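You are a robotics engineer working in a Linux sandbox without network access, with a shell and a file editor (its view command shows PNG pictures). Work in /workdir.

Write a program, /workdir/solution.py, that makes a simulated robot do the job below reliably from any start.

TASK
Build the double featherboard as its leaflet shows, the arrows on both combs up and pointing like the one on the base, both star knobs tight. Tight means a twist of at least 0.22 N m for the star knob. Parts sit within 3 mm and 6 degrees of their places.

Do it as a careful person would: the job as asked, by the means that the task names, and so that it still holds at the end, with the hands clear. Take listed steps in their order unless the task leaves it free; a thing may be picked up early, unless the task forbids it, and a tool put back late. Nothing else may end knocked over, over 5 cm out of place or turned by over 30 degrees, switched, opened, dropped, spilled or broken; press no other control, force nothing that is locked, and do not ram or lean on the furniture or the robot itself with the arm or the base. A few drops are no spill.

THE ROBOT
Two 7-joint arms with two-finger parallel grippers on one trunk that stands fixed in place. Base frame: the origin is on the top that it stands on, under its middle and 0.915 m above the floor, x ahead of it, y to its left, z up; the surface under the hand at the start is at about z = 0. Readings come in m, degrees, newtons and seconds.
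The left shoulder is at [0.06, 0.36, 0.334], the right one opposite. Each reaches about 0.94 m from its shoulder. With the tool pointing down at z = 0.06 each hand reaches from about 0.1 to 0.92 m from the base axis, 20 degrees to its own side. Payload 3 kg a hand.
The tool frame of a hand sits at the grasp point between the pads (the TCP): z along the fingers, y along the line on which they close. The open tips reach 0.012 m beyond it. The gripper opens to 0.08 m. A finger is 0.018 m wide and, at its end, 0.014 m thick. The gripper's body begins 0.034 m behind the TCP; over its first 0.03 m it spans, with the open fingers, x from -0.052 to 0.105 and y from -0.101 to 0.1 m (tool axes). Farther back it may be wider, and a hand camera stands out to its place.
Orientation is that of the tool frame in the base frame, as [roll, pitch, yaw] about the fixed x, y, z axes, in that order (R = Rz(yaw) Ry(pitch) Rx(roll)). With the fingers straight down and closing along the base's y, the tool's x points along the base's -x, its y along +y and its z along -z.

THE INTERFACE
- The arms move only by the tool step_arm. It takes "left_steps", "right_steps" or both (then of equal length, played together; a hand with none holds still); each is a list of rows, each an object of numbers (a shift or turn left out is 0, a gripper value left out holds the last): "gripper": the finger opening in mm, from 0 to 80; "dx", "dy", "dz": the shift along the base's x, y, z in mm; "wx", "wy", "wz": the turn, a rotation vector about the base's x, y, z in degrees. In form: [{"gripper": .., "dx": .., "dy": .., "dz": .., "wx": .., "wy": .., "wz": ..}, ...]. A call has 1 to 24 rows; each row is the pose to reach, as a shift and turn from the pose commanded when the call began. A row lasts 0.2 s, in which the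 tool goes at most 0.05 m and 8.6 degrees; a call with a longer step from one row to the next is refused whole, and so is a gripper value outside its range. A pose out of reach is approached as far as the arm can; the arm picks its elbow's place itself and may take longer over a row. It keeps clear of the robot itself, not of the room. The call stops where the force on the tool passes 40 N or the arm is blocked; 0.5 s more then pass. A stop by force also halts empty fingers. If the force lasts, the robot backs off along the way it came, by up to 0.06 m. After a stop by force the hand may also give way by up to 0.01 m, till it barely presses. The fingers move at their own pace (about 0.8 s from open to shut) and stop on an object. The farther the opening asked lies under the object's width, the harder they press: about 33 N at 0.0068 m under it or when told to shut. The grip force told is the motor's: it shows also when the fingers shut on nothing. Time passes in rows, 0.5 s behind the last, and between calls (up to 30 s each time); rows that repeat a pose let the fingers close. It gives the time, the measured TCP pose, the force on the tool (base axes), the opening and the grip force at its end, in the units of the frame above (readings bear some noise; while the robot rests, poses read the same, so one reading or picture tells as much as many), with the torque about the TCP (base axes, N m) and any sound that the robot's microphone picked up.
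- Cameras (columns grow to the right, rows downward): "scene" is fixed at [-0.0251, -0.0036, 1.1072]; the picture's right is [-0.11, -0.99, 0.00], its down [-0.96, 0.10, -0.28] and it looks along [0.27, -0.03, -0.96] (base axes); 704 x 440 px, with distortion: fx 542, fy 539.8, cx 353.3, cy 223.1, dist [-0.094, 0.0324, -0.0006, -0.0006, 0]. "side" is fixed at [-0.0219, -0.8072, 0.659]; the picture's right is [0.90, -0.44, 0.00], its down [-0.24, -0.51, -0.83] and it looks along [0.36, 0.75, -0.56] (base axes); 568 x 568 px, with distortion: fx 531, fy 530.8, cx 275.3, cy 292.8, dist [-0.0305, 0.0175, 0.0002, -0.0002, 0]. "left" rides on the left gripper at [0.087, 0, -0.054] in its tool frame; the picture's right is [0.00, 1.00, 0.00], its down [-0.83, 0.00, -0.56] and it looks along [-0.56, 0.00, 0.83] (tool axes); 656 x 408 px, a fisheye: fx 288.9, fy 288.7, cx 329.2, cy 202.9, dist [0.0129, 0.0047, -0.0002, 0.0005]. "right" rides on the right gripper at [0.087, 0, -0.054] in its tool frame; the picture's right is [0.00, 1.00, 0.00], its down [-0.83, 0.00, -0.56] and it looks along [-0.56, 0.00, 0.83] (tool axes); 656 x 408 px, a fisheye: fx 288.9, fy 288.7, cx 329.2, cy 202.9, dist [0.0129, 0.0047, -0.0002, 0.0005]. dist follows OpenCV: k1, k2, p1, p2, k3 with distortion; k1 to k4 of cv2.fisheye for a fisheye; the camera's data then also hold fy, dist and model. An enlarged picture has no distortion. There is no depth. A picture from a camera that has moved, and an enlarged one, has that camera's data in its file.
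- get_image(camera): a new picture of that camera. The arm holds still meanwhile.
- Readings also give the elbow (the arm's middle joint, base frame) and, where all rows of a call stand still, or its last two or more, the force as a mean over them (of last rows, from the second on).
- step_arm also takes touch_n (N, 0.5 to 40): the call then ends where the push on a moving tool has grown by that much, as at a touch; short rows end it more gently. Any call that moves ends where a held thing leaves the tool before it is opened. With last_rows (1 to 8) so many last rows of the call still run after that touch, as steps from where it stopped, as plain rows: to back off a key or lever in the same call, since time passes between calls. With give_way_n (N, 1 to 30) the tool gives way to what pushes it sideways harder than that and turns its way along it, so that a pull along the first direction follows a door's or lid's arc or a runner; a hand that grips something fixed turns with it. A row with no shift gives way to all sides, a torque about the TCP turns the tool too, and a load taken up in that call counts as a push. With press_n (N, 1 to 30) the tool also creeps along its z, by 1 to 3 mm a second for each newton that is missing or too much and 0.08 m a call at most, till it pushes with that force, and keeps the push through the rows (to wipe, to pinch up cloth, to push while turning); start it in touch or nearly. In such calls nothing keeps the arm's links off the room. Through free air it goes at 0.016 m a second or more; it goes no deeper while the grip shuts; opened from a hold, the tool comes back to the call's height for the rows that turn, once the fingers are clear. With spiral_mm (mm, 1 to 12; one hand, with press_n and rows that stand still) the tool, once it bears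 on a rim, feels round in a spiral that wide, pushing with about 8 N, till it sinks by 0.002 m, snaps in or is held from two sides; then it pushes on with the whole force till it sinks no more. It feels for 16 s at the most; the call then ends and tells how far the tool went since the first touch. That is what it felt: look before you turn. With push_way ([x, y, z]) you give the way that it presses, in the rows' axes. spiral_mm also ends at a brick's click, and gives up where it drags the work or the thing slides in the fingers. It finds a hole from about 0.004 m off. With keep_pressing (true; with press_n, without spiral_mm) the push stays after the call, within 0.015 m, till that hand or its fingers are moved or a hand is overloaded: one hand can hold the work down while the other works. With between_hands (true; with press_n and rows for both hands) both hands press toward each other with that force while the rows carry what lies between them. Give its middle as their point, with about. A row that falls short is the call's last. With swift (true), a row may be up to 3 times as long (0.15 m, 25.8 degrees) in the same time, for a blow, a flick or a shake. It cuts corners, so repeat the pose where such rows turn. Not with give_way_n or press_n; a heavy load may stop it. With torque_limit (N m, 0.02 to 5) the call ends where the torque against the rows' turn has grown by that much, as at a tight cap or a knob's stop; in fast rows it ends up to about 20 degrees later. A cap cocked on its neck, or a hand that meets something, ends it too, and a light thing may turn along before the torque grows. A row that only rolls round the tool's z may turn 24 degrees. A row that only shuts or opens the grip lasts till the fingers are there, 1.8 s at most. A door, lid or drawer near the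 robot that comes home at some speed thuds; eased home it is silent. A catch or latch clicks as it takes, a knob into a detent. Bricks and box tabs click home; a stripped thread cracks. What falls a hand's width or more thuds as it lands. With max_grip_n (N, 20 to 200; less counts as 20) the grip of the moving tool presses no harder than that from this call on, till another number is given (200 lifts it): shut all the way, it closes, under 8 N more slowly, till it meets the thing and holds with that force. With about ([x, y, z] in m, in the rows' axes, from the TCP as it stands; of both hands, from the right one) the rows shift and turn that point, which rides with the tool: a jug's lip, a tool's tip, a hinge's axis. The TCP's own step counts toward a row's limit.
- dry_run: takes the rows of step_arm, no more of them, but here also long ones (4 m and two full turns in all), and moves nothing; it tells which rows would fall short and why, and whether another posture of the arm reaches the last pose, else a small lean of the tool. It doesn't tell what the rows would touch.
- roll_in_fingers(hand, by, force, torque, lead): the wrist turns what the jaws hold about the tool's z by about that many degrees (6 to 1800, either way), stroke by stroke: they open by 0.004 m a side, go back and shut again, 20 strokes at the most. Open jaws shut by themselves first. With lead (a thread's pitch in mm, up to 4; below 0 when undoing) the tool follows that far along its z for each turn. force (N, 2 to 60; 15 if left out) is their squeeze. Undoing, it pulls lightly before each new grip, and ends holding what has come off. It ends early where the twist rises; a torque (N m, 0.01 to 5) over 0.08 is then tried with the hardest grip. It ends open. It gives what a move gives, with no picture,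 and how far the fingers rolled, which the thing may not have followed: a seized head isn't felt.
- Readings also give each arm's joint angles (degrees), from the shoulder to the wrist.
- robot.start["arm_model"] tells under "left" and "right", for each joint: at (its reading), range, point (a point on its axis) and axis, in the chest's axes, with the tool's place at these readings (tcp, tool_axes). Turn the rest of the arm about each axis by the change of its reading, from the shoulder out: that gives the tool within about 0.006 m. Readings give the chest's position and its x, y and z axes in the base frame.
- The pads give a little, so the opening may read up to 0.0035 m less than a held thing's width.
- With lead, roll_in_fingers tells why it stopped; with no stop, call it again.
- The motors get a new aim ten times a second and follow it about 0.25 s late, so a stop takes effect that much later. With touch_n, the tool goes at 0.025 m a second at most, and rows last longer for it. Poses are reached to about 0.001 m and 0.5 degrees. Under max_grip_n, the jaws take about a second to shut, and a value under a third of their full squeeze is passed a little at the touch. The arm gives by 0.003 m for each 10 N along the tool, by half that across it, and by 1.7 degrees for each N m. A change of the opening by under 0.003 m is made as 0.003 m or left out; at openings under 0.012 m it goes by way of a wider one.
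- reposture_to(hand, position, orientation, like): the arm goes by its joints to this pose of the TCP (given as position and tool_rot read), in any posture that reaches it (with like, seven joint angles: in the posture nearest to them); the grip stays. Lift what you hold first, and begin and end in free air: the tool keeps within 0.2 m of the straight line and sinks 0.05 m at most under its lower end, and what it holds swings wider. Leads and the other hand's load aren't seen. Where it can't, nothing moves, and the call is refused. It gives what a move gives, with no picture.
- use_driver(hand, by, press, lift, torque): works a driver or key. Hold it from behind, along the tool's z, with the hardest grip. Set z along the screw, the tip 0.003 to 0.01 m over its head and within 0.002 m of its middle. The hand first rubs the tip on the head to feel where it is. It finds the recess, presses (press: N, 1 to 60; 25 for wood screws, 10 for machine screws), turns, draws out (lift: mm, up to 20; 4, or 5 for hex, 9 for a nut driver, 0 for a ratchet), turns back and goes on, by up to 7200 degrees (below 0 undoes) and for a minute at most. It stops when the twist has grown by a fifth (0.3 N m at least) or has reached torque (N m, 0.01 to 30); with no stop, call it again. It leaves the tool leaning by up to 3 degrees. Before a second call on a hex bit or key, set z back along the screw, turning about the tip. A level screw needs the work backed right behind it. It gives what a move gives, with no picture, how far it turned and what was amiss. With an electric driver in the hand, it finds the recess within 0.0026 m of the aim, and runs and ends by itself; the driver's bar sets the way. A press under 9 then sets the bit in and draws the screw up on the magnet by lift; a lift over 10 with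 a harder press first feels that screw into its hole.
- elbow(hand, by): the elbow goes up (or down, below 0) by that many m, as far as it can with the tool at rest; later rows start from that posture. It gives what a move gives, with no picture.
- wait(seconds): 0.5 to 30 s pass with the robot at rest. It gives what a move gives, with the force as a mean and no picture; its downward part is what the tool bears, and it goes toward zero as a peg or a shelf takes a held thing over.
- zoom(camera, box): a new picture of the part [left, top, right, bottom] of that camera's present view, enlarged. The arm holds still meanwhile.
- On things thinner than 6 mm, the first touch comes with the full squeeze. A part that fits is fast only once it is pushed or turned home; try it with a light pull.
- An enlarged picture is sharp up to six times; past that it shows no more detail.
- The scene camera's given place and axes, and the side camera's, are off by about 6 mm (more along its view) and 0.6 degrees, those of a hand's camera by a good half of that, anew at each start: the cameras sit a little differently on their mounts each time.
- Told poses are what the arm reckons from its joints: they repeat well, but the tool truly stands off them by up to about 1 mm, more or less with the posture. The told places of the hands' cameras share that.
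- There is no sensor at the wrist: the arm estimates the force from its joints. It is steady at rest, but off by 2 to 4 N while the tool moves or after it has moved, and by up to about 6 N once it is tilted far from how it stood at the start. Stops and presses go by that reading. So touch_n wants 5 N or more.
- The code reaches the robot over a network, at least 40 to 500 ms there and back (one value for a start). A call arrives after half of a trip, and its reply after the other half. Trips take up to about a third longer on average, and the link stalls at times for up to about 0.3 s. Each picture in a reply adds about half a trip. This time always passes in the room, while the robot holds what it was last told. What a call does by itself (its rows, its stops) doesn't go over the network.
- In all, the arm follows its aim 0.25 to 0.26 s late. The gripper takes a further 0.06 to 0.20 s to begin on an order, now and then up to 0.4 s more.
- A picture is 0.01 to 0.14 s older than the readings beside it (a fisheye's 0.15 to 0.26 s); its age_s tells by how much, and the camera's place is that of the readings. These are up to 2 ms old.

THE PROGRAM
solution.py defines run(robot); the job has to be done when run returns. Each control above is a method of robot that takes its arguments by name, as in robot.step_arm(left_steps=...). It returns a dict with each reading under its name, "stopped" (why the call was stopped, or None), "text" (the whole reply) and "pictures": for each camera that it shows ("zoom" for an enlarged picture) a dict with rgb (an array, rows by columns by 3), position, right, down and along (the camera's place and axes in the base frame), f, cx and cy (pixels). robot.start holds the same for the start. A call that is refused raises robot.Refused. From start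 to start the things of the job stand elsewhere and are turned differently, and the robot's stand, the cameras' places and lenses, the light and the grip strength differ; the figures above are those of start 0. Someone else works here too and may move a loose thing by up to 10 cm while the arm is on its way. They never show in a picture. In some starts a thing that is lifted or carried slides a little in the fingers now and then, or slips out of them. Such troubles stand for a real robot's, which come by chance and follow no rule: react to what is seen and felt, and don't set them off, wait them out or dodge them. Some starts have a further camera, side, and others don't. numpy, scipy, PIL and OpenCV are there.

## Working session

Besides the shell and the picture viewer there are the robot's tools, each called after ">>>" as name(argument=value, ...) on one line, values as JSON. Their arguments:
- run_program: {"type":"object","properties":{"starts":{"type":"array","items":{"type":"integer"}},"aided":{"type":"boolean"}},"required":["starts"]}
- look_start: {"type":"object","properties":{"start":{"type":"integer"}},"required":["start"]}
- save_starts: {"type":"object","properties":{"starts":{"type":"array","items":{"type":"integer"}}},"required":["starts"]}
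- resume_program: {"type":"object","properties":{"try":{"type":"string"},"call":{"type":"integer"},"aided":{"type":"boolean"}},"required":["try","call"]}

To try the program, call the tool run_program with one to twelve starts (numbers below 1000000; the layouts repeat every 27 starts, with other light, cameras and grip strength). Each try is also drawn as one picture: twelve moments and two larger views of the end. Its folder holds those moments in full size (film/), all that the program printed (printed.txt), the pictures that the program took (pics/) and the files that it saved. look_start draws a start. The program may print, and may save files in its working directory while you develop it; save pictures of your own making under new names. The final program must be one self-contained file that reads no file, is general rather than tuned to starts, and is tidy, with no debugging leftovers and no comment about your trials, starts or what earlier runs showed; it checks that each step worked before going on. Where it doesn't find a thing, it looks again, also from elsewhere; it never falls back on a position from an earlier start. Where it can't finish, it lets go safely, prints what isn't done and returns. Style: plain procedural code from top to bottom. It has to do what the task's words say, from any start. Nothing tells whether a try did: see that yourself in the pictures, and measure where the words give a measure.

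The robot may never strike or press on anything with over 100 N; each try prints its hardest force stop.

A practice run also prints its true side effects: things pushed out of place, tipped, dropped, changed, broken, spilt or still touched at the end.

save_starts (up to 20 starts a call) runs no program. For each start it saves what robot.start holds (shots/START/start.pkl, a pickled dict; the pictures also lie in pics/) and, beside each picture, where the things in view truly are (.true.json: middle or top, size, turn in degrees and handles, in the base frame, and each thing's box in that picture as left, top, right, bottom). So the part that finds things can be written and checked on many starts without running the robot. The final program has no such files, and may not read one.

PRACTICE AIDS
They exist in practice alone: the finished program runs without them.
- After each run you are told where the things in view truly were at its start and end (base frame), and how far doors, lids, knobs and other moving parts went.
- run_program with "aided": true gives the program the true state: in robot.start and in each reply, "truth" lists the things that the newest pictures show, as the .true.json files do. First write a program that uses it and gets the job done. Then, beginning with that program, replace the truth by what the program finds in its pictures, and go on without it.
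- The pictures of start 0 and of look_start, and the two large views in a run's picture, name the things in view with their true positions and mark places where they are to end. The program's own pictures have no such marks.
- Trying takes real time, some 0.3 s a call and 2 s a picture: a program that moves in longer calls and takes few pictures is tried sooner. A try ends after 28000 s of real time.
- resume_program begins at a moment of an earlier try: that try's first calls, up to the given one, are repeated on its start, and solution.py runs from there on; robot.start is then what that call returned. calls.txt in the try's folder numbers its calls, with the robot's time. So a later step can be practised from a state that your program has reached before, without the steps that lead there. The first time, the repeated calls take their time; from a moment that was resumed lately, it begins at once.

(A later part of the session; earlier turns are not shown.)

```bash
cd /workdir; ls runs/017_start27 runs/016_start27; for r in 015 016 017; do echo == $r; cut -c1-230 runs/${r}_start27/printed.txt | tail -42; done; cat exp/phys2.py
```

```text
runs/016_start27:
calls.txt
film
film.png
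pics
printed.txt
solution.py

runs/017_start27:
calls.txt
film
film.png
pics
printed.txt
solution.py
== 015
stroke left t 241.9 None [0.3103, 0.046, 0.1051] [179.9, 0.4, -120.0] F [-0.3, 2.2, 1.2] T [0.18, 0.16, 0.09] open 0.0388 42.3
back left t 247.3 None [0.3103, 0.0451, 0.1057] [179.9, 0.4, -179.5] F [1.5, 0.6, 0.8] T [-0.24, 0.23, 0.12] open 0.0498 0.1
stroke left t 252.8 None [0.3104, 0.0458, 0.1043] [179.8, 0.2, -120.1] F [-1.0, 5.0, 1.3] T [-0.17, 0.34, -0.08] open 0.0386 41.6
back left t 258.1 None [0.3102, 0.0456, 0.1041] [-180.0, 0.4, -179.4] F [1.1, -0.2, -0.6] T [-0.11, 0.13, -0.02] open 0.0496 0.0
stroke left t 262.9 None [0.3103, 0.0457, 0.1029] [179.9, 0.3, -119.8] F [-0.7, 4.2, 1.3] T [-0.08, 0.07, 0.0] open 0.0388 41.8
back left t 267.7 None [0.31, 0.0451, 0.1032] [-179.9, 0.0, -179.4] F [-0.5, 0.3, -0.5] T [-0.11, 0.01, -0.03] open 0.0498 0.0
stroke left t 273.5 None [0.31, 0.0455, 0.1021] [180.0, 0.4, -120.3] F [-0.6, 3.2, 0.5] T [0.03, 0.07, -0.01] open 0.0388 41.9
back left t 278.8 None [0.3101, 0.0456, 0.1021] [180.0, 0.2, -179.3] F [-1.0, -0.5, -0.7] T [-0.03, -0.05, 0.02] open 0.0498 0.1
stroke left t 284.3 None [0.3102, 0.046, 0.1009] [-179.9, 0.3, -120.1] F [0.4, 3.1, -0.1] T [0.01, 0.11, 0.04] open 0.0386 41.5
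back left t 289.6 None [0.3104, 0.0454, 0.1011] [180.0, 0.4, -179.6] F [0.8, 0.5, 0.3] T [-0.06, 0.16, 0.09] open 0.0496 0.0
stroke left t 294.9 None [0.3105, 0.0458, 0.1001] [-179.9, 0.4, -120.1] F [2.4, 3.4, 0.5] T [0.01, 0.35, 0.02] open 0.0388 41.9
back left t 300.3 None [0.3096, 0.0453, 0.1007] [-180.0, 0.5, -179.7] F [-0.1, -0.9, -0.7] T [-0.02, 0.05, -0.04] open 0.0498 0.1
stroke left t 304.1 stopped in row 6 (left hand): the torque grew by the amount asked; the commanded pose is now the measured one [0.3101, 0.0451, 0.1003] [180.0, 0.1, 92.1] F [1.3, -5.5, -1.1] T [-0.16, 0.19, 0.13] open 0.0388 42
      [('comb', [0.323, -0.002, 0.035], -94.0, 0), ('sher', [0.31, 0.045, 0.077], 151.0, 0), ('comb', [0.322, -0.002, 0.069], -94.0, 0), ('sher', [0.304, -0.045, 0.077], 177.0, 0), ('knob', [0.31, 0.044, 0.09], -145.0, 0), ('base'
twist left t 306.3 None [0.3105, 0.0456, 0.1002] [179.9, 0.1, 88.6] F [0.8, -1.2, -0.1] T [-0.01, 0.04, 0.31] open 0.0388 41.7
      [('comb', [0.323, -0.002, 0.035], -94.0, 0), ('sher', [0.31, 0.045, 0.077], 151.0, 0), ('comb', [0.322, -0.001, 0.069], -94.0, 0), ('sher', [0.304, -0.044, 0.077], 177.0, 0), ('knob', [0.311, 0.045, 0.09], -148.0, 0), ('base
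twist left t 308.6 None [0.3109, 0.0459, 0.1001] [179.9, 0.1, 84.6] F [3.7, -1.4, -1.2] T [-0.05, 0.39, 0.16] open 0.0388 42.1
      [('comb', [0.323, -0.002, 0.035], -95.0, 0), ('sher', [0.31, 0.045, 0.077], 151.0, 0), ('comb', [0.322, -0.001, 0.069], -95.0, 0), ('sher', [0.304, -0.044, 0.077], 176.0, 0), ('knob', [0.311, 0.045, 0.09], -150.0, 0), ('base
twist left t 310.8 None [0.3112, 0.046, 0.0999] [180.0, 0.1, 80.8] F [4.1, -0.7, 0.1] T [0.07, 0.41, 0.25] open 0.0386 40.5
      [('comb', [0.323, -0.002, 0.035], -95.0, 0), ('sher', [0.31, 0.045, 0.077], 150.0, 0), ('comb', [0.322, -0.001, 0.069], -95.0, 0), ('sher', [0.303, -0.044, 0.077], 176.0, 0), ('knob', [0.311, 0.045, 0.09], -151.0, 0), ('base
twist left t 313.0 None [0.3113, 0.0462, 0.0999] [180.0, 0.1, 76.5] F [5.8, -1.2, -0.3] T [0.08, 0.23, 0.28] open 0.0382 39.8
      [('comb', [0.323, -0.002, 0.035], -95.0, 0), ('sher', [0.31, 0.045, 0.077], 150.0, 0), ('comb', [0.322, -0.001, 0.069], -95.0, 0), ('sher', [0.303, -0.044, 0.077], 176.0, 0), ('knob', [0.311, 0.045, 0.09], -151.0, 0), ('base
twist left t 315.3 None [0.3112, 0.0456, 0.1] [179.9, 0.2, 72.5] F [4.1, -0.7, -0.2] T [-0.08, 0.18, 0.13] open 0.0375 36.4
      [('comb', [0.323, -0.002, 0.035], -95.0, 0), ('sher', [0.31, 0.045, 0.077], 150.0, 0), ('comb', [0.322, -0.001, 0.069], -95.0, 0), ('sher', [0.303, -0.044, 0.077], 176.0, 0), ('knob', [0.311, 0.045, 0.09], -151.0, 0), ('base
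twist left t 317.5 None [0.311, 0.0458, 0.1] [180.0, -0.1, 68.2] F [4.4, 0.5, -0.5] T [-0.15, 0.16, -0.03] open 0.037 34.7
      [('comb', [0.323, -0.001, 0.035], -95.0, 0), ('sher', [0.31, 0.045, 0.077], 151.0, 0), ('comb', [0.322, -0.001, 0.069], -95.0, 0), ('sher', [0.303, -0.044, 0.077], 176.0, 0), ('knob', [0.311, 0.045, 0.09], -151.0, 0), ('base
twist left t 319.8 None [0.3108, 0.0457, 0.1] [-179.9, -0.2, 64.3] F [1.2, -0.4, 0.8] T [-0.22, -0.08, 0.1] open 0.0361 38.9
      [('comb', [0.323, -0.001, 0.035], -95.0, 0), ('sher', [0.31, 0.045, 0.077], 151.0, 0), ('comb', [0.322, -0.001, 0.069], -95.0, 0), ('sher', [0.303, -0.044, 0.077], 176.0, 0), ('knob', [0.31, 0.045, 0.09], -151.0, 0), ('base'
twist left t 322.0 None [0.311, 0.0459, 0.0999] [-179.9, -0.2, 60.4] F [-0.1, -1.2, 1.8] T [0.18, 0.04, 0.0] open 0.0354 36.3
      [('comb', [0.323, -0.001, 0.035], -95.0, 0), ('sher', [0.31, 0.045, 0.077], 151.0, 0), ('comb', [0.322, -0.001, 0.069], -95.0, 0), ('sher', [0.303, -0.044, 0.077], 176.0, 0), ('knob', [0.31, 0.045, 0.09], -151.0, 0), ('base'
twist left t 324.3 None [0.3107, 0.0459, 0.0999] [180.0, -0.2, 56.8] F [5.0, -1.1, -0.3] T [0.07, 0.24, 0.4] open 0.0351 34.9
      [('comb', [0.322, -0.002, 0.035], -95.0, 0), ('sher', [0.31, 0.045, 0.077], 150.0, 0), ('comb', [0.321, -0.001, 0.069], -95.0, 0), ('sher', [0.302, -0.044, 0.077], 175.0, 0), ('knob', [0.31, 0.045, 0.09], -154.0, 0), ('base'
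twist left t 326.6 None [0.3107, 0.0456, 0.0999] [-179.9, -0.2, 52.8] F [0.8, -2.5, -0.1] T [0.05, 0.0, 0.43] open 0.0351 35.0
      [('comb', [0.32, -0.002, 0.035], -97.0, 0), ('sher', [0.309, 0.045, 0.077], 148.0, 0), ('comb', [0.319, -0.002, 0.069], -97.0, 0), ('sher', [0.299, -0.044, 0.077], 174.0, 0), ('knob', [0.31, 0.045, 0.09], -157.0, 0), ('base'
twist left t 328.8 None [0.3109, 0.0459, 0.0998] [-180.0, -0.1, 48.6] F [0.7, -3.4, 0.0] T [-0.06, -0.22, 0.12] open 0.0351 35.0
      [('comb', [0.318, -0.002, 0.035], -100.0, 0), ('sher', [0.309, 0.045, 0.077], 145.0, 0), ('comb', [0.317, -0.002, 0.069], -100.0, 0), ('sher', [0.295, -0.043, 0.077], 171.0, 0), ('knob', [0.31, 0.045, 0.09], -161.0, 0), ('ba
twist left t 331.0 None [0.3111, 0.0458, 0.0998] [180.0, -0.1, 44.7] F [2.7, -2.5, -0.1] T [0.17, 0.54, 0.31] open 0.0351 35.4
      [('comb', [0.316, -0.003, 0.035], -102.0, 0), ('sher', [0.309, 0.045, 0.077], 143.0, 0), ('comb', [0.315, -0.002, 0.069], -102.0, 0), ('sher', [0.291, -0.042, 0.077], 169.0, 0), ('knob', [0.31, 0.045, 0.09], -165.0, 0), ('ba
twist left t 333.2 None [0.3108, 0.0454, 0.0999] [179.9, 0.0, 41.0] F [2.9, -1.7, -0.3] T [-0.28, 0.39, 0.37] open 0.0351 35.5
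      [('comb', [0.314, -0.003, 0.035], -105.0, 0), ('sher', [0.309, 0.045, 0.077], 140.0, 0), ('comb', [0.313, -0.003, 0.069], -105.0, 0), ('sher', [0.287, -0.042, 0.077], 166.0, 0), ('knob', [0.31, 0.045, 0.09], -168.0, 0), ('ba
twist left t 335.5 None [0.3107, 0.0457, 0.0998] [-180.0, 0.1, 36.8] F [1.2, -2.6, -1.3] T [0.17, 0.42, 0.49] open 0.0353 36.0
      [('comb', [0.311, -0.003, 0.035], -108.0, 0), ('sher', [0.309, 0.045, 0.077], 137.0, 0), ('comb', [0.31, -0.003, 0.069], -108.0, 0), ('sher', [0.282, -0.04, 0.077], 163.0, 0), ('knob', [0.31, 0.045, 0.09], -172.0, 0), ('base
== 016
   | 
opened left t 267.0 None [0.3097, 0.0456, 0.093] [180.0, 0.3, -70.6] F [0.1, -0.2, -0.5] T [-0.09, 0.1, 0.03] open 0.0498 0.1
back left t 270.7 None [0.3104, 0.0451, 0.089] [179.8, 0.1, 169.7] F [1.0, -0.2, 0.5] T [-0.03, 0.15, 0.0] open 0.0498 0.0
stroke left t 273.7 stopped in row 5 (left hand): the force on the tool passed its limit at 40 N (the readings are from after the stop); the commanded pose is now the measured one [0.3103, 0.0452, 0.0711] [179.5, 0.0, 137.8] F [0.
   | stops so far: 1, the hardest at 40 N | stopped in row 5 (left hand): the force on the tool passed its limit at 40 N (the readings are from after the stop); the commanded pose is now the measured one
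      [('comb', [0.377, 0.051, 0.035], -79.0, 0), ('comb', [0.377, 0.051, 0.068], -79.0, 9), ('knob', [0.352, 0.093, 0.093], -148.0, 0), ('base', [0.338, 0.044, 0.051], -79.0, 0)]
twist left t 276.6 None [0.3104, 0.0457, 0.0695] [178.0, 0.5, 132.9] F [-5.0, 4.2, 18.3] T [0.38, -0.46, 0.38] open 0.0 0.0
   | stops so far: 1, the hardest at 40 N
      [('comb', [0.377, 0.051, 0.035], -79.0, 0), ('comb', [0.377, 0.051, 0.068], -79.0, 9), ('knob', [0.352, 0.092, 0.093], -142.0, 0), ('base', [0.338, 0.044, 0.051], -79.0, 0)]
twist left t 279.4 None [0.3103, 0.0456, 0.0695] [178.0, 0.4, 126.9] F [-5.3, 4.0, 21.1] T [0.54, -0.73, 0.4] open 0.0 0.1
   | stops so far: 1, the hardest at 40 N
      [('comb', [0.377, 0.051, 0.035], -79.0, 0), ('comb', [0.377, 0.051, 0.068], -79.0, 9), ('knob', [0.352, 0.092, 0.094], -133.0, 0), ('base', [0.338, 0.044, 0.051], -79.0, 0)]
twist left t 282.2 None [0.3105, 0.0457, 0.0693] [177.7, 0.2, 120.8] F [-4.0, 4.9, 20.5] T [0.45, -0.62, 0.42] open 0.0 0.0
   | stops so far: 1, the hardest at 40 N
      [('comb', [0.377, 0.051, 0.035], -79.0, 0), ('comb', [0.377, 0.051, 0.068], -79.0, 9), ('knob', [0.352, 0.092, 0.094], -124.0, 0), ('base', [0.338, 0.044, 0.051], -79.0, 0)]
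twist left t 285.0 None [0.3104, 0.0462, 0.0694] [178.0, 0.1, 115.0] F [-1.3, 7.1, 20.6] T [0.34, -0.59, 0.54] open 0.0 0.1
   | stops so far: 1, the hardest at 40 N
      [('comb', [0.377, 0.051, 0.035], -79.0, 0), ('comb', [0.377, 0.051, 0.068], -79.0, 9), ('knob', [0.352, 0.092, 0.094], -116.0, 0), ('base', [0.338, 0.044, 0.051], -79.0, 0)]
twist left t 287.8 None [0.3109, 0.0471, 0.0694] [177.7, 0.2, 108.9] F [-4.2, 6.7, 20.0] T [0.31, -0.84, 0.5] open 0.0 0.0
   | stops so far: 1, the hardest at 40 N
      [('comb', [0.377, 0.051, 0.035], -79.0, 0), ('comb', [0.377, 0.051, 0.068], -79.0, 9), ('knob', [0.352, 0.092, 0.094], -108.0, 0), ('base', [0.338, 0.044, 0.051], -79.0, 0)]
twist left t 290.6 None [0.3104, 0.0442, 0.0554] [179.7, -0.3, 101.6] F [2.2, -2.5, 2.4] T [0.12, 0.24, -0.06] open 0.0 0.1
   | stops so far: 1, the hardest at 40 N
      [('comb', [0.377, 0.051, 0.035], -79.0, 0), ('comb', [0.377, 0.051, 0.068], -79.0, 9), ('knob', [0.352, 0.092, 0.094], -105.0, 0), ('base', [0.338, 0.044, 0.051], -79.0, 0)]
twist left t 293.5 None [0.3112, 0.0451, 0.0408] [178.6, 0.4, 96.8] F [-1.9, 1.9, 20.7] T [-0.07, -0.4, 0.44] open 0.0001 0.7
   | stops so far: 1, the hardest at 40 N
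      [('comb', [0.377, 0.051, 0.035], -80.0, 0), ('comb', [0.376, 0.049, 0.069], -80.0, 1), ('knob', [0.352, 0.092, 0.094], -105.0, 0), ('base', [0.338, 0.044, 0.051], -79.0, 0)]
twist left t 296.4 None [0.3109, 0.0452, 0.0408] [178.6, 0.5, 90.7] F [-2.1, 4.2, 19.0] T [-0.08, -0.39, 0.51] open 0.0001 0.4
   | stops so far: 1, the hardest at 40 N
      [('comb', [0.377, 0.051, 0.035], -80.0, 0), ('comb', [0.376, 0.049, 0.069], -80.0, 1), ('knob', [0.353, 0.092, 0.094], -105.0, 0), ('base', [0.338, 0.044, 0.051], -79.0, 0)]
twist left t 299.2 None [0.3107, 0.0455, 0.0408] [178.7, 0.5, 84.8] F [-1.3, 4.7, 18.9] T [-0.21, -0.36, 0.37] open 0.0001 0.8
   | stops so far: 1, the hardest at 40 N
      [('comb', [0.377, 0.051, 0.035], -80.0, 0), ('comb', [0.376, 0.049, 0.069], -80.0, 1), ('knob', [0.353, 0.092, 0.094], -105.0, 0), ('base', [0.338, 0.044, 0.051], -79.0, 0)]
twist left t 302.1 None [0.3107, 0.0454, 0.0408] [178.6, 0.2, 78.7] F [-3.8, 3.5, 22.3] T [-0.12, -0.25, 0.32] open 0.0003 1.4
   | stops so far: 1, the hardest at 40 N
      [('comb', [0.377, 0.051, 0.035], -80.0, 0), ('comb', [0.376, 0.049, 0.069], -80.0, 1), ('knob', [0.353, 0.092, 0.094], -105.0, 0), ('base', [0.338, 0.044, 0.051], -79.0, 0)]
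twist left t 305.0 None [0.3122, 0.0467, 0.0407] [178.3, 0.7, 74.0] F [-1.0, 10.2, 21.3] T [-0.79, -0.36, 0.99] open 0.0004 1.5
   | stops so far: 1, the hardest at 40 N
      [('comb', [0.377, 0.051, 0.035], -80.0, 0), ('comb', [0.377, 0.049, 0.069], -80.0, 0), ('knob', [0.353, 0.092, 0.094], -106.0, 0), ('base', [0.338, 0.044, 0.051], -79.0, 0)]
twist left t 307.4 stopped in row 7 (left hand): the force on the tool passed its limit at 40 N (the readings are from after the stop); the commanded pose is now the measured one [0.3138, 0.0477, 0.0409] [178.1, 1.0, 69.5] F [1.3,
   | stops so far: 2, the hardest at 40 N | stopped in row 7 (left hand): the force on the tool passed its limit at 40 N (the readings are from after the stop); the commanded pose is now the measured one
      [('comb', [0.378, 0.047, 0.035], -82.0, 0), ('comb', [0.378, 0.046, 0.069], -83.0, 0), ('knob', [0.355, 0.089, 0.094], -108.0, 0), ('base', [0.339, 0.042, 0.051], -81.0, 0)]
== 017
   | 
back left t 304.9 None [0.3102, 0.0452, 0.1004] [-180.0, 0.3, 150.4] F [-0.1, -0.7, 0.0] T [-0.03, 0.08, 0.04] open 0.0354 41.7
stroke left t 306.8 stopped in row 5 (left hand): the torque grew by the amount asked; the commanded pose is now the measured one [0.3099, 0.0455, 0.1001] [-179.8, 0.1, 109.7] F [-3.6, 2.4, 3.1] T [-0.37, 0.22, -0.32] open 0.0354 
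   | stopped in row 5 (left hand): the torque grew by the amount asked; the commanded pose is now the measured one
      [('comb', [0.327, 0.001, 0.035], -88.0, 0), ('comb', [0.326, 0.001, 0.069], -88.0, 0), ('knob', [0.31, 0.045, 0.09], -160.0, 0), ('base', [0.289, 0.0, 0.051], -88.0, 0)]
pressed left t 308.4 None [0.31, 0.0456, 0.1001] [-179.9, 0.1, 110.0] F [-4.7, 5.5, 17.0] T [-0.44, 0.25, -0.08] open 0.0354 41.9
twist left t 310.6 None [0.3108, 0.0452, 0.1001] [-179.8, 0.1, 107.4] F [-3.6, 2.3, 12.7] T [0.06, 0.29, 0.54] open 0.0356 42.1
   | 
      [('comb', [0.328, 0.001, 0.035], -88.0, 0), ('comb', [0.327, 0.001, 0.069], -88.0, 0), ('knob', [0.311, 0.046, 0.09], -162.0, 0), ('base', [0.289, 0.0, 0.051], -88.0, 0)]
twist left t 313.0 None [0.3115, 0.0448, 0.0997] [-180.0, 0.1, 103.4] F [-1.9, 4.0, 13.8] T [-0.22, 0.15, 0.77] open 0.0356 42.5
   | 
      [('comb', [0.328, 0.0, 0.035], -89.0, 0), ('comb', [0.327, 0.001, 0.069], -89.0, 0), ('knob', [0.311, 0.045, 0.09], -165.0, 0), ('base', [0.289, 0.0, 0.051], -89.0, 0)]
twist left t 315.4 None [0.3118, 0.0448, 0.0996] [179.9, 0.6, 99.6] F [-0.6, -0.3, 11.7] T [0.0, 0.1, 0.57] open 0.0356 42.6
   | 
      [('comb', [0.327, 0.0, 0.035], -90.0, 0), ('comb', [0.327, 0.0, 0.069], -90.0, 0), ('knob', [0.312, 0.045, 0.09], -169.0, 0), ('base', [0.289, 0.0, 0.051], -90.0, 0)]
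twist left t 317.9 None [0.3119, 0.0445, 0.0994] [179.9, 0.3, 95.3] F [-0.3, 3.1, 9.7] T [-0.46, 0.0, 0.76] open 0.0357 41.8
   | 
      [('comb', [0.326, -0.001, 0.035], -92.0, 0), ('comb', [0.325, -0.001, 0.069], -92.0, 0), ('knob', [0.312, 0.045, 0.09], -172.0, 0), ('base', [0.287, 0.001, 0.051], -92.0, 0)]
twist left t 320.3 None [0.3118, 0.0444, 0.0988] [179.9, 0.4, 91.2] F [-1.5, 1.7, 12.8] T [-0.31, 0.23, 0.77] open 0.0361 41.8
   | 
      [('comb', [0.325, -0.001, 0.035], -94.0, 0), ('comb', [0.324, -0.001, 0.069], -94.0, 0), ('knob', [0.312, 0.045, 0.09], -174.0, 0), ('base', [0.286, 0.001, 0.051], -93.0, 0)]
twist left t 322.8 None [0.3117, 0.0442, 0.0983] [-180.0, 0.4, 87.3] F [-2.5, 1.5, 12.9] T [-0.22, 0.01, 0.6] open 0.0364 42.3
   | 
      [('comb', [0.324, -0.001, 0.035], -95.0, 0), ('comb', [0.323, -0.001, 0.069], -95.0, 0), ('knob', [0.312, 0.045, 0.09], -176.0, 0), ('base', [0.285, 0.002, 0.051], -95.0, 0)]
twist left t 325.2 None [0.3113, 0.0441, 0.098] [-179.9, 0.3, 82.9] F [-0.4, 0.2, 7.7] T [0.01, 0.14, 0.33] open 0.0365 42.6
   | 
      [('comb', [0.321, -0.002, 0.035], -98.0, 0), ('comb', [0.32, -0.002, 0.069], -98.0, 0), ('knob', [0.311, 0.045, 0.09], -179.0, 0), ('base', [0.283, 0.003, 0.051], -97.0, 0)]
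twist left t 327.7 None [0.3112, 0.0444, 0.0975] [179.9, 0.5, 78.7] F [-0.2, -3.8, -0.1] T [-0.08, -0.01, 0.46] open 0.0368 41.6
   | 
      [('comb', [0.319, -0.002, 0.035], -100.0, 0), ('comb', [0.318, -0.002, 0.069], -100.0, 0), ('knob', [0.311, 0.045, 0.09], 178.0, 0), ('base', [0.281, 0.005, 0.051], -100.0, 0)]
twist left t 330.2 None [0.3108, 0.0448, 0.0974] [180.0, 0.3, 74.9] F [3.0, -2.7, -1.5] T [-0.24, -0.05, 0.36] open 0.0368 42.1
   | 
      [('comb', [0.316, -0.002, 0.035], -103.0, 0), ('comb', [0.315, -0.002, 0.069], -103.0, 0), ('knob', [0.311, 0.046, 0.09], 175.0, 0), ('base', [0.279, 0.007, 0.051], -103.0, 0)]
twist left t 332.8 None [0.3106, 0.0446, 0.0971] [179.9, 0.3, 70.8] F [3.2, -2.9, 1.5] T [0.02, 0.58, 0.43] open 0.037 42.1
   | 
      [('comb', [0.314, -0.002, 0.035], -106.0, 0), ('comb', [0.313, -0.002, 0.069], -106.0, 0), ('knob', [0.311, 0.045, 0.09], 172.0, 0), ('base', [0.277, 0.008, 0.051], -105.0, 0)]
twist left t 335.2 None [0.3103, 0.0446, 0.0966] [-179.9, 0.2, 66.7] F [-1.2, -1.6, 2.6] T [0.15, 0.03, 0.47] open 0.0371 41.9
   | 
      [('comb', [0.311, -0.003, 0.035], -109.0, 0), ('comb', [0.31, -0.002, 0.069], -109.0, 0), ('knob', [0.31, 0.045, 0.09], 169.0, 0), ('base', [0.274, 0.01, 0.051], -108.0, 0)]
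twist left t 337.6 None [0.3106, 0.0448, 0.0965] [-180.0, 0.1, 62.7] F [3.2, -2.9, -0.2] T [-0.06, 0.22, 0.38] open 0.0372 42.2
   | 
      [('comb', [0.309, -0.002, 0.035], -112.0, 0), ('comb', [0.308, -0.002, 0.069], -112.0, 0), ('knob', [0.311, 0.045, 0.09], 165.0, 0), ('base', [0.273, 0.012, 0.051], -111.0, 0)]
def insert(h,Tp,rise,tag):
    top=shifted(Tp,[0,0,rise])
    go_to(h,[shifted(top,[0,0,0.02]),Tp]); slide(h,top,rest=1); show(h,'top'); print('   err',(tool(h)[:3,3]-top[:3,3])*1000)
    inhand(h,tag)
    s=slide(h,Tp,touch_n=12); show(h,'placed'); print('   err',(tool(h)[:3,3]-Tp[:3,3])*1000)
    if tool(h)[2,3]>Tp[2,3]+0.006:
        command('step_arm',**{h+'_steps':[{}]*3},press_n=9,spiral_mm=4,push_way=[0,0,-1]); show(h,'spiral'); print(now.reply['text'][-400:]); print('   err',(tool(h)[:3,3]-Tp[:3,3])*1000)
        if tool(h)[2,3]>Tp[2,3]+0.006: raise Trouble('not in')
    return top
def stage1():
    B=now.base.T
    park('left'); h='right'
    G=pose([0.0145,0,0.016],tool_axes(90,10))
    pick(h,'comb',pose([0.2705,0.235,0.02]),G,0.08,'comb')
    top=insert(h,B@pose([0,0,PLATE])@G,0.071,'comb_top')
    set_grip(h,0.08); now.held[h]=None; slide(h,top)
    for i,(xy,y,off) in enumerate([([0.45,-0.34],0.045,[0.0015,0,0]),([0.311,-0.369],-0.045,[0.002,0.002,0])]):
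        G=pose([0,0,0.017],tool_axes(0))
        T=pose(xy+[0.012])
        pick(h,'spacer',T,G,0.04,f'spacer{i}')
        top=insert(h,shifted(B@pose([0,y,PLATE+COMB])@G,off),0.054,f'spacer_top{i}')
        set_grip(h,0.04); now.held[h]=None; slide(h,top)
def stage2():
    B=now.base.T
    park('right')
    F=pose([0.029,0,0.014],turn([0,1,0],180))
    Tc=pose([0.429,0.235,0.034],turn([0,1,0],180))
    best=None
    for gy in (-0.03,0.03):
      for gyaw in (90,-90):
        Gg=F@pose([0.0145,gy,0.016],tool_axes(gyaw,0))
        a=best_posture('left',[shifted(Tc@Gg,[0,0,0.05]),Tc@Gg],hand_balls(0.08),obstacles())
        if a is None: continue
        for tyaw in (90,-90):
          Gt=pose([0.0145,0,0.016],tool_axes(tyaw,0))
          Tp=B@pose([0,0,0.05])@Gt
          b=best_posture('right',[shifted(Tp,[0,0,0.06]),Tp],hand_balls(0.08),obstacles())
          if b is None: continue
          for spin in (0,90,180,270):
            H=pose([0.45,0,0.3],turn([1,0,0],90)@turn(UP,spin))
            c=best_posture('left',[H@Gg,H@Gg@pose([0,0,-0.05])],hand_balls(0.08),obstacles())
            d=best_posture('right',[H@Gt@pose([0,0,-0.05]),H@Gt],hand_balls(0.08),obstacles())
            if c is None or d is None: continue
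            cost=a[0]+b[0]+c[0]+d[0]; print(gy,gyaw,tyaw,spin,a[0],b[0],c[0],d[0])
            if best is None or cost<best[0]: best=(cost,Gg,Gt,H)
    _,Gg,Gt,H=best
    pick('left','comb',Tc,Gg,0.08,'comb2')
    go_to('left',[H@Gg,H@Gg@pose([0,0,-0.05])]); now.free_to_park['left']=False
    set_grip('right',0.08)
    go_to('right',[H@Gt@pose([0,0,-0.07]),H@Gt])
    photo('scene'); photo('right')
    slide('right',H@Gt,touch_n=8); show('right','at comb'); show('left')
    set_grip('right',0); show('right','closed'); show('left')
    photo('scene')
    set_grip('left',0.08); now.held['left']=None; now.held['right']=NS(kind='comb',T=inverse(Gt)); show('right','alone')
    slide('left',tool('left')@pose([0,0,-0.07])); now.free_to_park['left']=True
    now.free_to_park['right']=False; park('left'); now.free_to_park['right']=True
    h='right'; inhand(h,'comb2b')
    top=insert(h,B@pose([0,0,0.05])@Gt,0.037,'comb2_top')
    set_grip(h,0.08); now.held[h]=None; slide(h,shifted(top,[0,0,0.02]))
def stage3():
    B=now.base.T; h='right'
    for i,(x,y) in enumerate([(0.27,0.045),(0.36,-0.045)]):
        G=pose([0,0,0.0105],tool_axes(0))
        pick(h,'washer',pose([x,-0.235,0.02]),pose([0,0,0.008],tool_axes(0)),0.04,f'washer{i}')
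        top=insert(h,B@pose([0,y,0.064])@G,0.02,f'washer_top{i}')
        set_grip(h,0.04); now.held[h]=None; slide(h,shifted(top,[0,0,0.02]))
    close_up(h,apply(B,[0,0,0.06]),0.1)
def run(robot):
    setup0(robot)
    stage1(); stage2(); stage3()
```

```bash
cd /workdir; for r in 013 014 015 017; do echo == $r; sed -n '/^def run/,$p' runs/${r}_start27/solution.py; done; cut -c1-260 runs/013_start27/printed.txt | tail -30; cut -c1-260 runs/014_start27/printed.txt | tail -30
```

```text
== 013
def run(robot):
    setup0(robot); B=now.base.T
    stage1(); stage2(); stage3()
    now.things+=[NS(kind='comb',T=B@pose([0,0,0.05]))]
    park('right'); h='left'
    T=pose([0.211,-0.208,0.012],turn(UP,47))
    G=pose([0,0,0.021],tool_axes(-90))
    pick(h,'knob',T,G,0.06,'knob')
    G=pose([0,0,0.021],tool_axes(0))
    Tp=B@pose([0,0.045,0.079])@G; top=shifted(Tp,[0,0,0.006])
    go_to(h,[shifted(top,[0,0,0.02]),Tp]); slide(h,top,rest=1); show(h,'top'); inhand(h,'knobtop')
    slide(h,shifted(Tp,[0,0,-0.008]),touch_n=8); show(h,'touch'); txt()
    print('mouth z',tool(h)[2,3]-0.021)
    close_up('scene',apply(B,[0,0.045,0.07]),0.1)
    for k in range(3):
        command('roll_in_fingers',hand=h,by=1800 if k<2 else 120,lead=1.25,force=15,torque=0.35); show(h,'rolled'); txt()
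        close_up('scene',apply(B,[0,0.045,0.07]),0.1); close_up(h,apply(B,[0,0.045,0.09]),0.04)
    set_grip(h,0); show(h,'closed')
    command('step_arm',left_steps=[dict(wz=-1.0*k) for k in range(1,25)],torque_limit=0.4); show(h,'twist'); txt()
    command('wait',seconds=0.5); show(h,'wait')
== 014
def run(robot):
    resume0(robot); h='left'; show(h,'start'); tr()
    for k in range(8):
        set_grip(h,0); show(h,'closed')
        command('step_arm',left_steps=[dict(wz=-24.0*k,dz=-1.25*24*k/360) for k in range(1,11)]+[dict(wz=-240.0,dz=-1.25*240/360)],torque_limit=0.2) if 0 else None
        rows=[dict(wz=-20.0*k,dz=-1.25*20*k/360) for k in range(1,16)]
        t0=tool(h)
        command('step_arm',left_steps=rows,torque_limit=0.2); show(h,'stroke'); txt()
        if now.reply['stopped']: break
        set_grip(h,0.05)
        command('step_arm',left_steps=[dict(wz=20.0*k) for k in range(1,16)]); show(h,'back')
    tr()
    for k in range(3):
        command('step_arm',left_steps=[dict(wz=-1.5*k) for k in range(1,25)],torque_limit=0.3); show(h,'twist'); txt(); tr()
== 015
def run(robot):
    resume0(robot); h='left'; show(h,'start'); tr()
    for k in range(9):
        set_grip(h,0)
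        rows=[dict(wz=-20.0*k,dz=-1.25*20*k/360) for k in range(1,16)]
        T0=tool(h)
        command('step_arm',left_steps=rows,torque_limit=0.4); show(h,'stroke')
        if now.reply['stopped']: break
        set_grip(h,0.05)
        command('step_arm',left_steps=[dict(wz=20.0*k) for k in range(1,16)]); show(h,'back')
    tr()
    for k in range(14):
        command('step_arm',left_steps=[dict(wz=-1.0*k) for k in (1,2,3,4,4,4)]); show(h,'twist'); tr()
        if now.reply['left_torque'][2]>1.2: break
== 017
def run(robot):
    resume0(robot); h='left'; show(h,'start'); tr(); P=4.0
    for k in range(12):
        rows=[dict(dz=-P/2),dict(dz=-P)]+[dict(wz=-20.0*k,dz=-P-1.25*20*k/360) for k in range(1,13)]
        command('step_arm',left_steps=rows,torque_limit=0.55); show(h,'stroke'); txt()
        if now.reply['stopped'] or opening(h)<0.03: break
        back=210 if k==0 else 240
        command('step_arm',left_steps=[dict(dz=P),dict(dz=P,gripper=50)]+[dict(dz=P,wz=back*k/12) for k in range(1,13)]+[dict(dz=P,wz=back),dict(dz=P,wz=back,gripper=0)]); show(h,'back')
    tr()
    command('step_arm',left_steps=[dict(dz=-P/2),dict(dz=-P),dict(dz=-P)]); show(h,'pressed')
    for k in range(12):
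        command('step_arm',left_steps=[dict(wz=-1.0*k) for k in (1,2,3,4,4,4,4)]); show(h,'twist'); txt(); tr()
        if now.reply['left_torque'][2]>1.6 or now.reply['stopped']: break
at grasp right t 191.0 None [0.3595, -0.2351, 0.028] [179.9, 0.2, -179.8] F [0.1, 0.5, -0.8] T [-0.02, -0.02, 0.09] open 0.0396 0.1
   err [-0.5 -0.1  0. ]
closed right t 192.2 None [0.3594, -0.2351, 0.0282] [179.9, 0.2, 179.7] F [-0.2, 0.3, -0.9] T [-0.03, -0.03, 0.07] open 0.0225 42.0
lifted right t 193.8 None [0.3599, -0.235, 0.0779] [179.9, 0.2, -179.8] F [-1.1, 0.7, -3.1] T [-0.09, -0.23, -0.1] open 0.0225 42.0
   inhand washer1 [-0.1565 -0.1005 -0.0504] [-0.0579  2.4277  0.006 ] (np.float64(0.10028483891067079), 72)
top right t 201.6 None [0.3104, -0.0447, 0.1057] [-180.0, 0.0, -179.7] F [-0.4, -0.1, -0.5] T [0.09, -0.1, 0.09] open 0.0225 42.8
   err [ 0.4  0.3 -0.8]
   inhand washer_top1 [-0.1885  0.0507 -0.1395] [ 0.1798  1.0625 -0.0083] (np.float64(0.08185271565698111), 72)
placed right t 203.5 None [0.3103, -0.0449, 0.0882] [180.0, 0.0, 179.8] F [-2.0, -0.4, 4.7] T [-0.03, -0.31, -0.06] open 0.0225 41.9
   err [0.3 0.1 1.7]
at grasp left t 218.7 None [0.2118, -0.2084, 0.0334] [179.8, -0.1, 136.9] F [0.7, 0.0, 0.5] T [-0.13, 0.15, 0.11] open 0.0601 0.1
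   err [ 0.8 -0.4  0.4]
closed left t 219.8 None [0.2115, -0.2081, 0.0336] [-179.9, 0.4, 136.9] F [1.3, -0.6, 0.0] T [-0.07, 0.2, 0.11] open 0.0388 42.2
lifted left t 221.2 None [0.211, -0.2078, 0.083] [179.9, -0.1, 136.9] F [0.3, 0.1, -0.4] T [-0.12, 0.17, 0.02] open 0.0388 41.8
   inhand knob [ 1.449  -0.0191 -0.5888] [-0.2403  1.8704 -0.6095] (np.float64(0.11986227403410217), 165)
top left t 226.1 None [0.3098, 0.0453, 0.1178] [-179.9, -0.1, 179.9] F [-0.9, -0.4, 0.6] T [0.0, 0.09, -0.01] open 0.0388 42.6
   inhand knobtop [ 1.0177 -0.0688 -0.4944] [-0.5452  0.02    0.2355] (np.float64(0.11449902321655743), 163)
touch left t 228.1 stopped in row 1 (left hand): the force on the tool changed by as much as was asked; the commanded pose now lies on the row's line, as far along as the tool got [0.3103, 0.0449, 0.107] [180.0, 0.0, 179.9] F [1.1, -0.4, 1.7] T [0.06, 0.23, -0
   | left joints allow a turn about the tool's z of: [300.0, -60.0] | stopped in row 1 (left hand): the force on the tool changed by as much as was asked; the commanded pose now lies on the row's line, as far along as the tool got
mouth z 0.086
rolled left t 298.4 None [0.3083, 0.0475, 0.1029] [179.7, -0.2, -100.5] F [-0.3, 0.0, -0.1] T [-0.08, -0.02, -0.01] open 0.0601 0.0
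   | fingers rolled: 1180.0 | strokes: 7
rolled left t 365.9 None [0.308, 0.0477, 0.0988] [-179.8, 0.0, -100.8] F [1.4, -0.2, -0.1] T [0.0, 0.15, 0.01] open 0.0601 0.1
   | fingers rolled: 900.0 | strokes: 6
rolled left t 384.3 None [0.3082, 0.0485, 0.0986] [-179.8, 0.0, -101.0] F [1.2, -1.9, 1.0] T [0.16, 0.24, -0.03] open 0.0594 0.0
   | fingers rolled: 120.0 | strokes: 2
closed left t 386.8 None [0.3082, 0.0485, 0.0986] [-179.8, 0.0, -101.0] F [1.6, -1.8, 1.0] T [0.16, 0.28, -0.03] open 0.036 42.1
twist left t 390.1 stopped in row 8 (left hand): the torque grew by the amount asked; the commanded pose is now the measured one [0.3086, 0.0494, 0.0986] [-179.9, 0.2, -107.8] F [-1.9, 1.5, 6.0] T [0.38, 0.16, -0.19] open 0.0353 41.7
   | left joints allow a turn about the tool's z of: [20.0, -350.0] | stopped in row 8 (left hand): the torque grew by the amount asked; the commanded pose is now the measured one
wait left t 391.3 None [0.3084, 0.0495, 0.0986] [-179.9, 0.2, -107.7] F [-1.4, -0.8, 0.6] T [0.11, 0.22, 0.18] open 0.0353 41.5
  wait left t 243.3 None [0.3105, 0.0455, 0.106] [180.0, 0.3, 153.7] F [0.5, 0.3, -0.4] T [-0.13, 0.19, 0.11] open 0.0388 41.8
      maple featherboard comb [0.326, 0.001, 0.035] -90.0 {}
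      maple featherboard comb [0.326, 0.001, 0.068] -90.0 {}
      star knob [0.31, 0.046, 0.096] -86.0 {}
      star knob [0.368, -0.086, 0.024] 91.0 {}
      featherboard base [0.287, 0.001, 0.051] -90.0 {}
twist left t 249.1 None [0.3101, 0.0451, 0.1057] [-180.0, 0.3, 117.5] F [0.3, -1.1, 0.6] T [-0.01, 0.2, 0.12] open 0.0388 42.4
   | left joints allow a turn about the tool's z of: [240.0, -120.0]
  wait left t 250.3 None [0.3101, 0.0451, 0.1057] [-180.0, 0.3, 117.5] F [0.2, -1.4, 0.3] T [-0.02, 0.22, 0.1] open 0.0388 42.0
      maple featherboard comb [0.326, 0.001, 0.035] -90.0 {}
      maple featherboard comb [0.326, 0.001, 0.068] -90.0 {}
      star knob [0.31, 0.046, 0.096] -123.0 {}
      star knob [0.368, -0.086, 0.024] 91.0 {}
      featherboard base [0.287, 0.001, 0.051] -90.0 {}
twist left t 256.1 None [0.3098, 0.0451, 0.1056] [-179.9, 0.2, 81.6] F [-2.3, -1.4, 0.7] T [0.01, 0.26, 0.06] open 0.0388 41.8
   | left joints allow a turn about the tool's z of: [210.0, -160.0]
  wait left t 257.3 None [0.3098, 0.0451, 0.1056] [-179.9, 0.2, 81.6] F [-2.6, -1.4, 0.6] T [0.0, 0.23, 0.04] open 0.0388 42.2
      maple featherboard comb [0.326, 0.001, 0.035] -90.0 {}
      maple featherboard comb [0.326, 0.001, 0.068] -90.0 {}
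      star knob [0.31, 0.046, 0.096] -158.0 {}
      star knob [0.368, -0.086, 0.024] 91.0 {}
      featherboard base [0.287, 0.001, 0.051] -90.0 {}
twist left t 263.2 None [0.3096, 0.0453, 0.1055] [-179.8, 0.3, 45.7] F [-3.3, -0.3, 0.7] T [-0.09, 0.14, 0.05] open 0.0388 42.4
   | left joints allow a turn about the tool's z of: [170.0, -200.0]
  wait left t 264.4 None [0.3096, 0.0453, 0.1055] [-179.8, 0.3, 45.7] F [-3.3, -0.3, 0.5] T [-0.09, 0.13, 0.03] open 0.0388 42.4
      maple featherboard comb [0.326, 0.001, 0.035] -90.0 {}
      maple featherboard comb [0.326, 0.001, 0.068] -90.0 {}
      star knob [0.31, 0.046, 0.096] 166.0 {}
      star knob [0.368, -0.086, 0.024] 91.0 {}
      featherboard base [0.287, 0.001, 0.051] -90.0 {}
```

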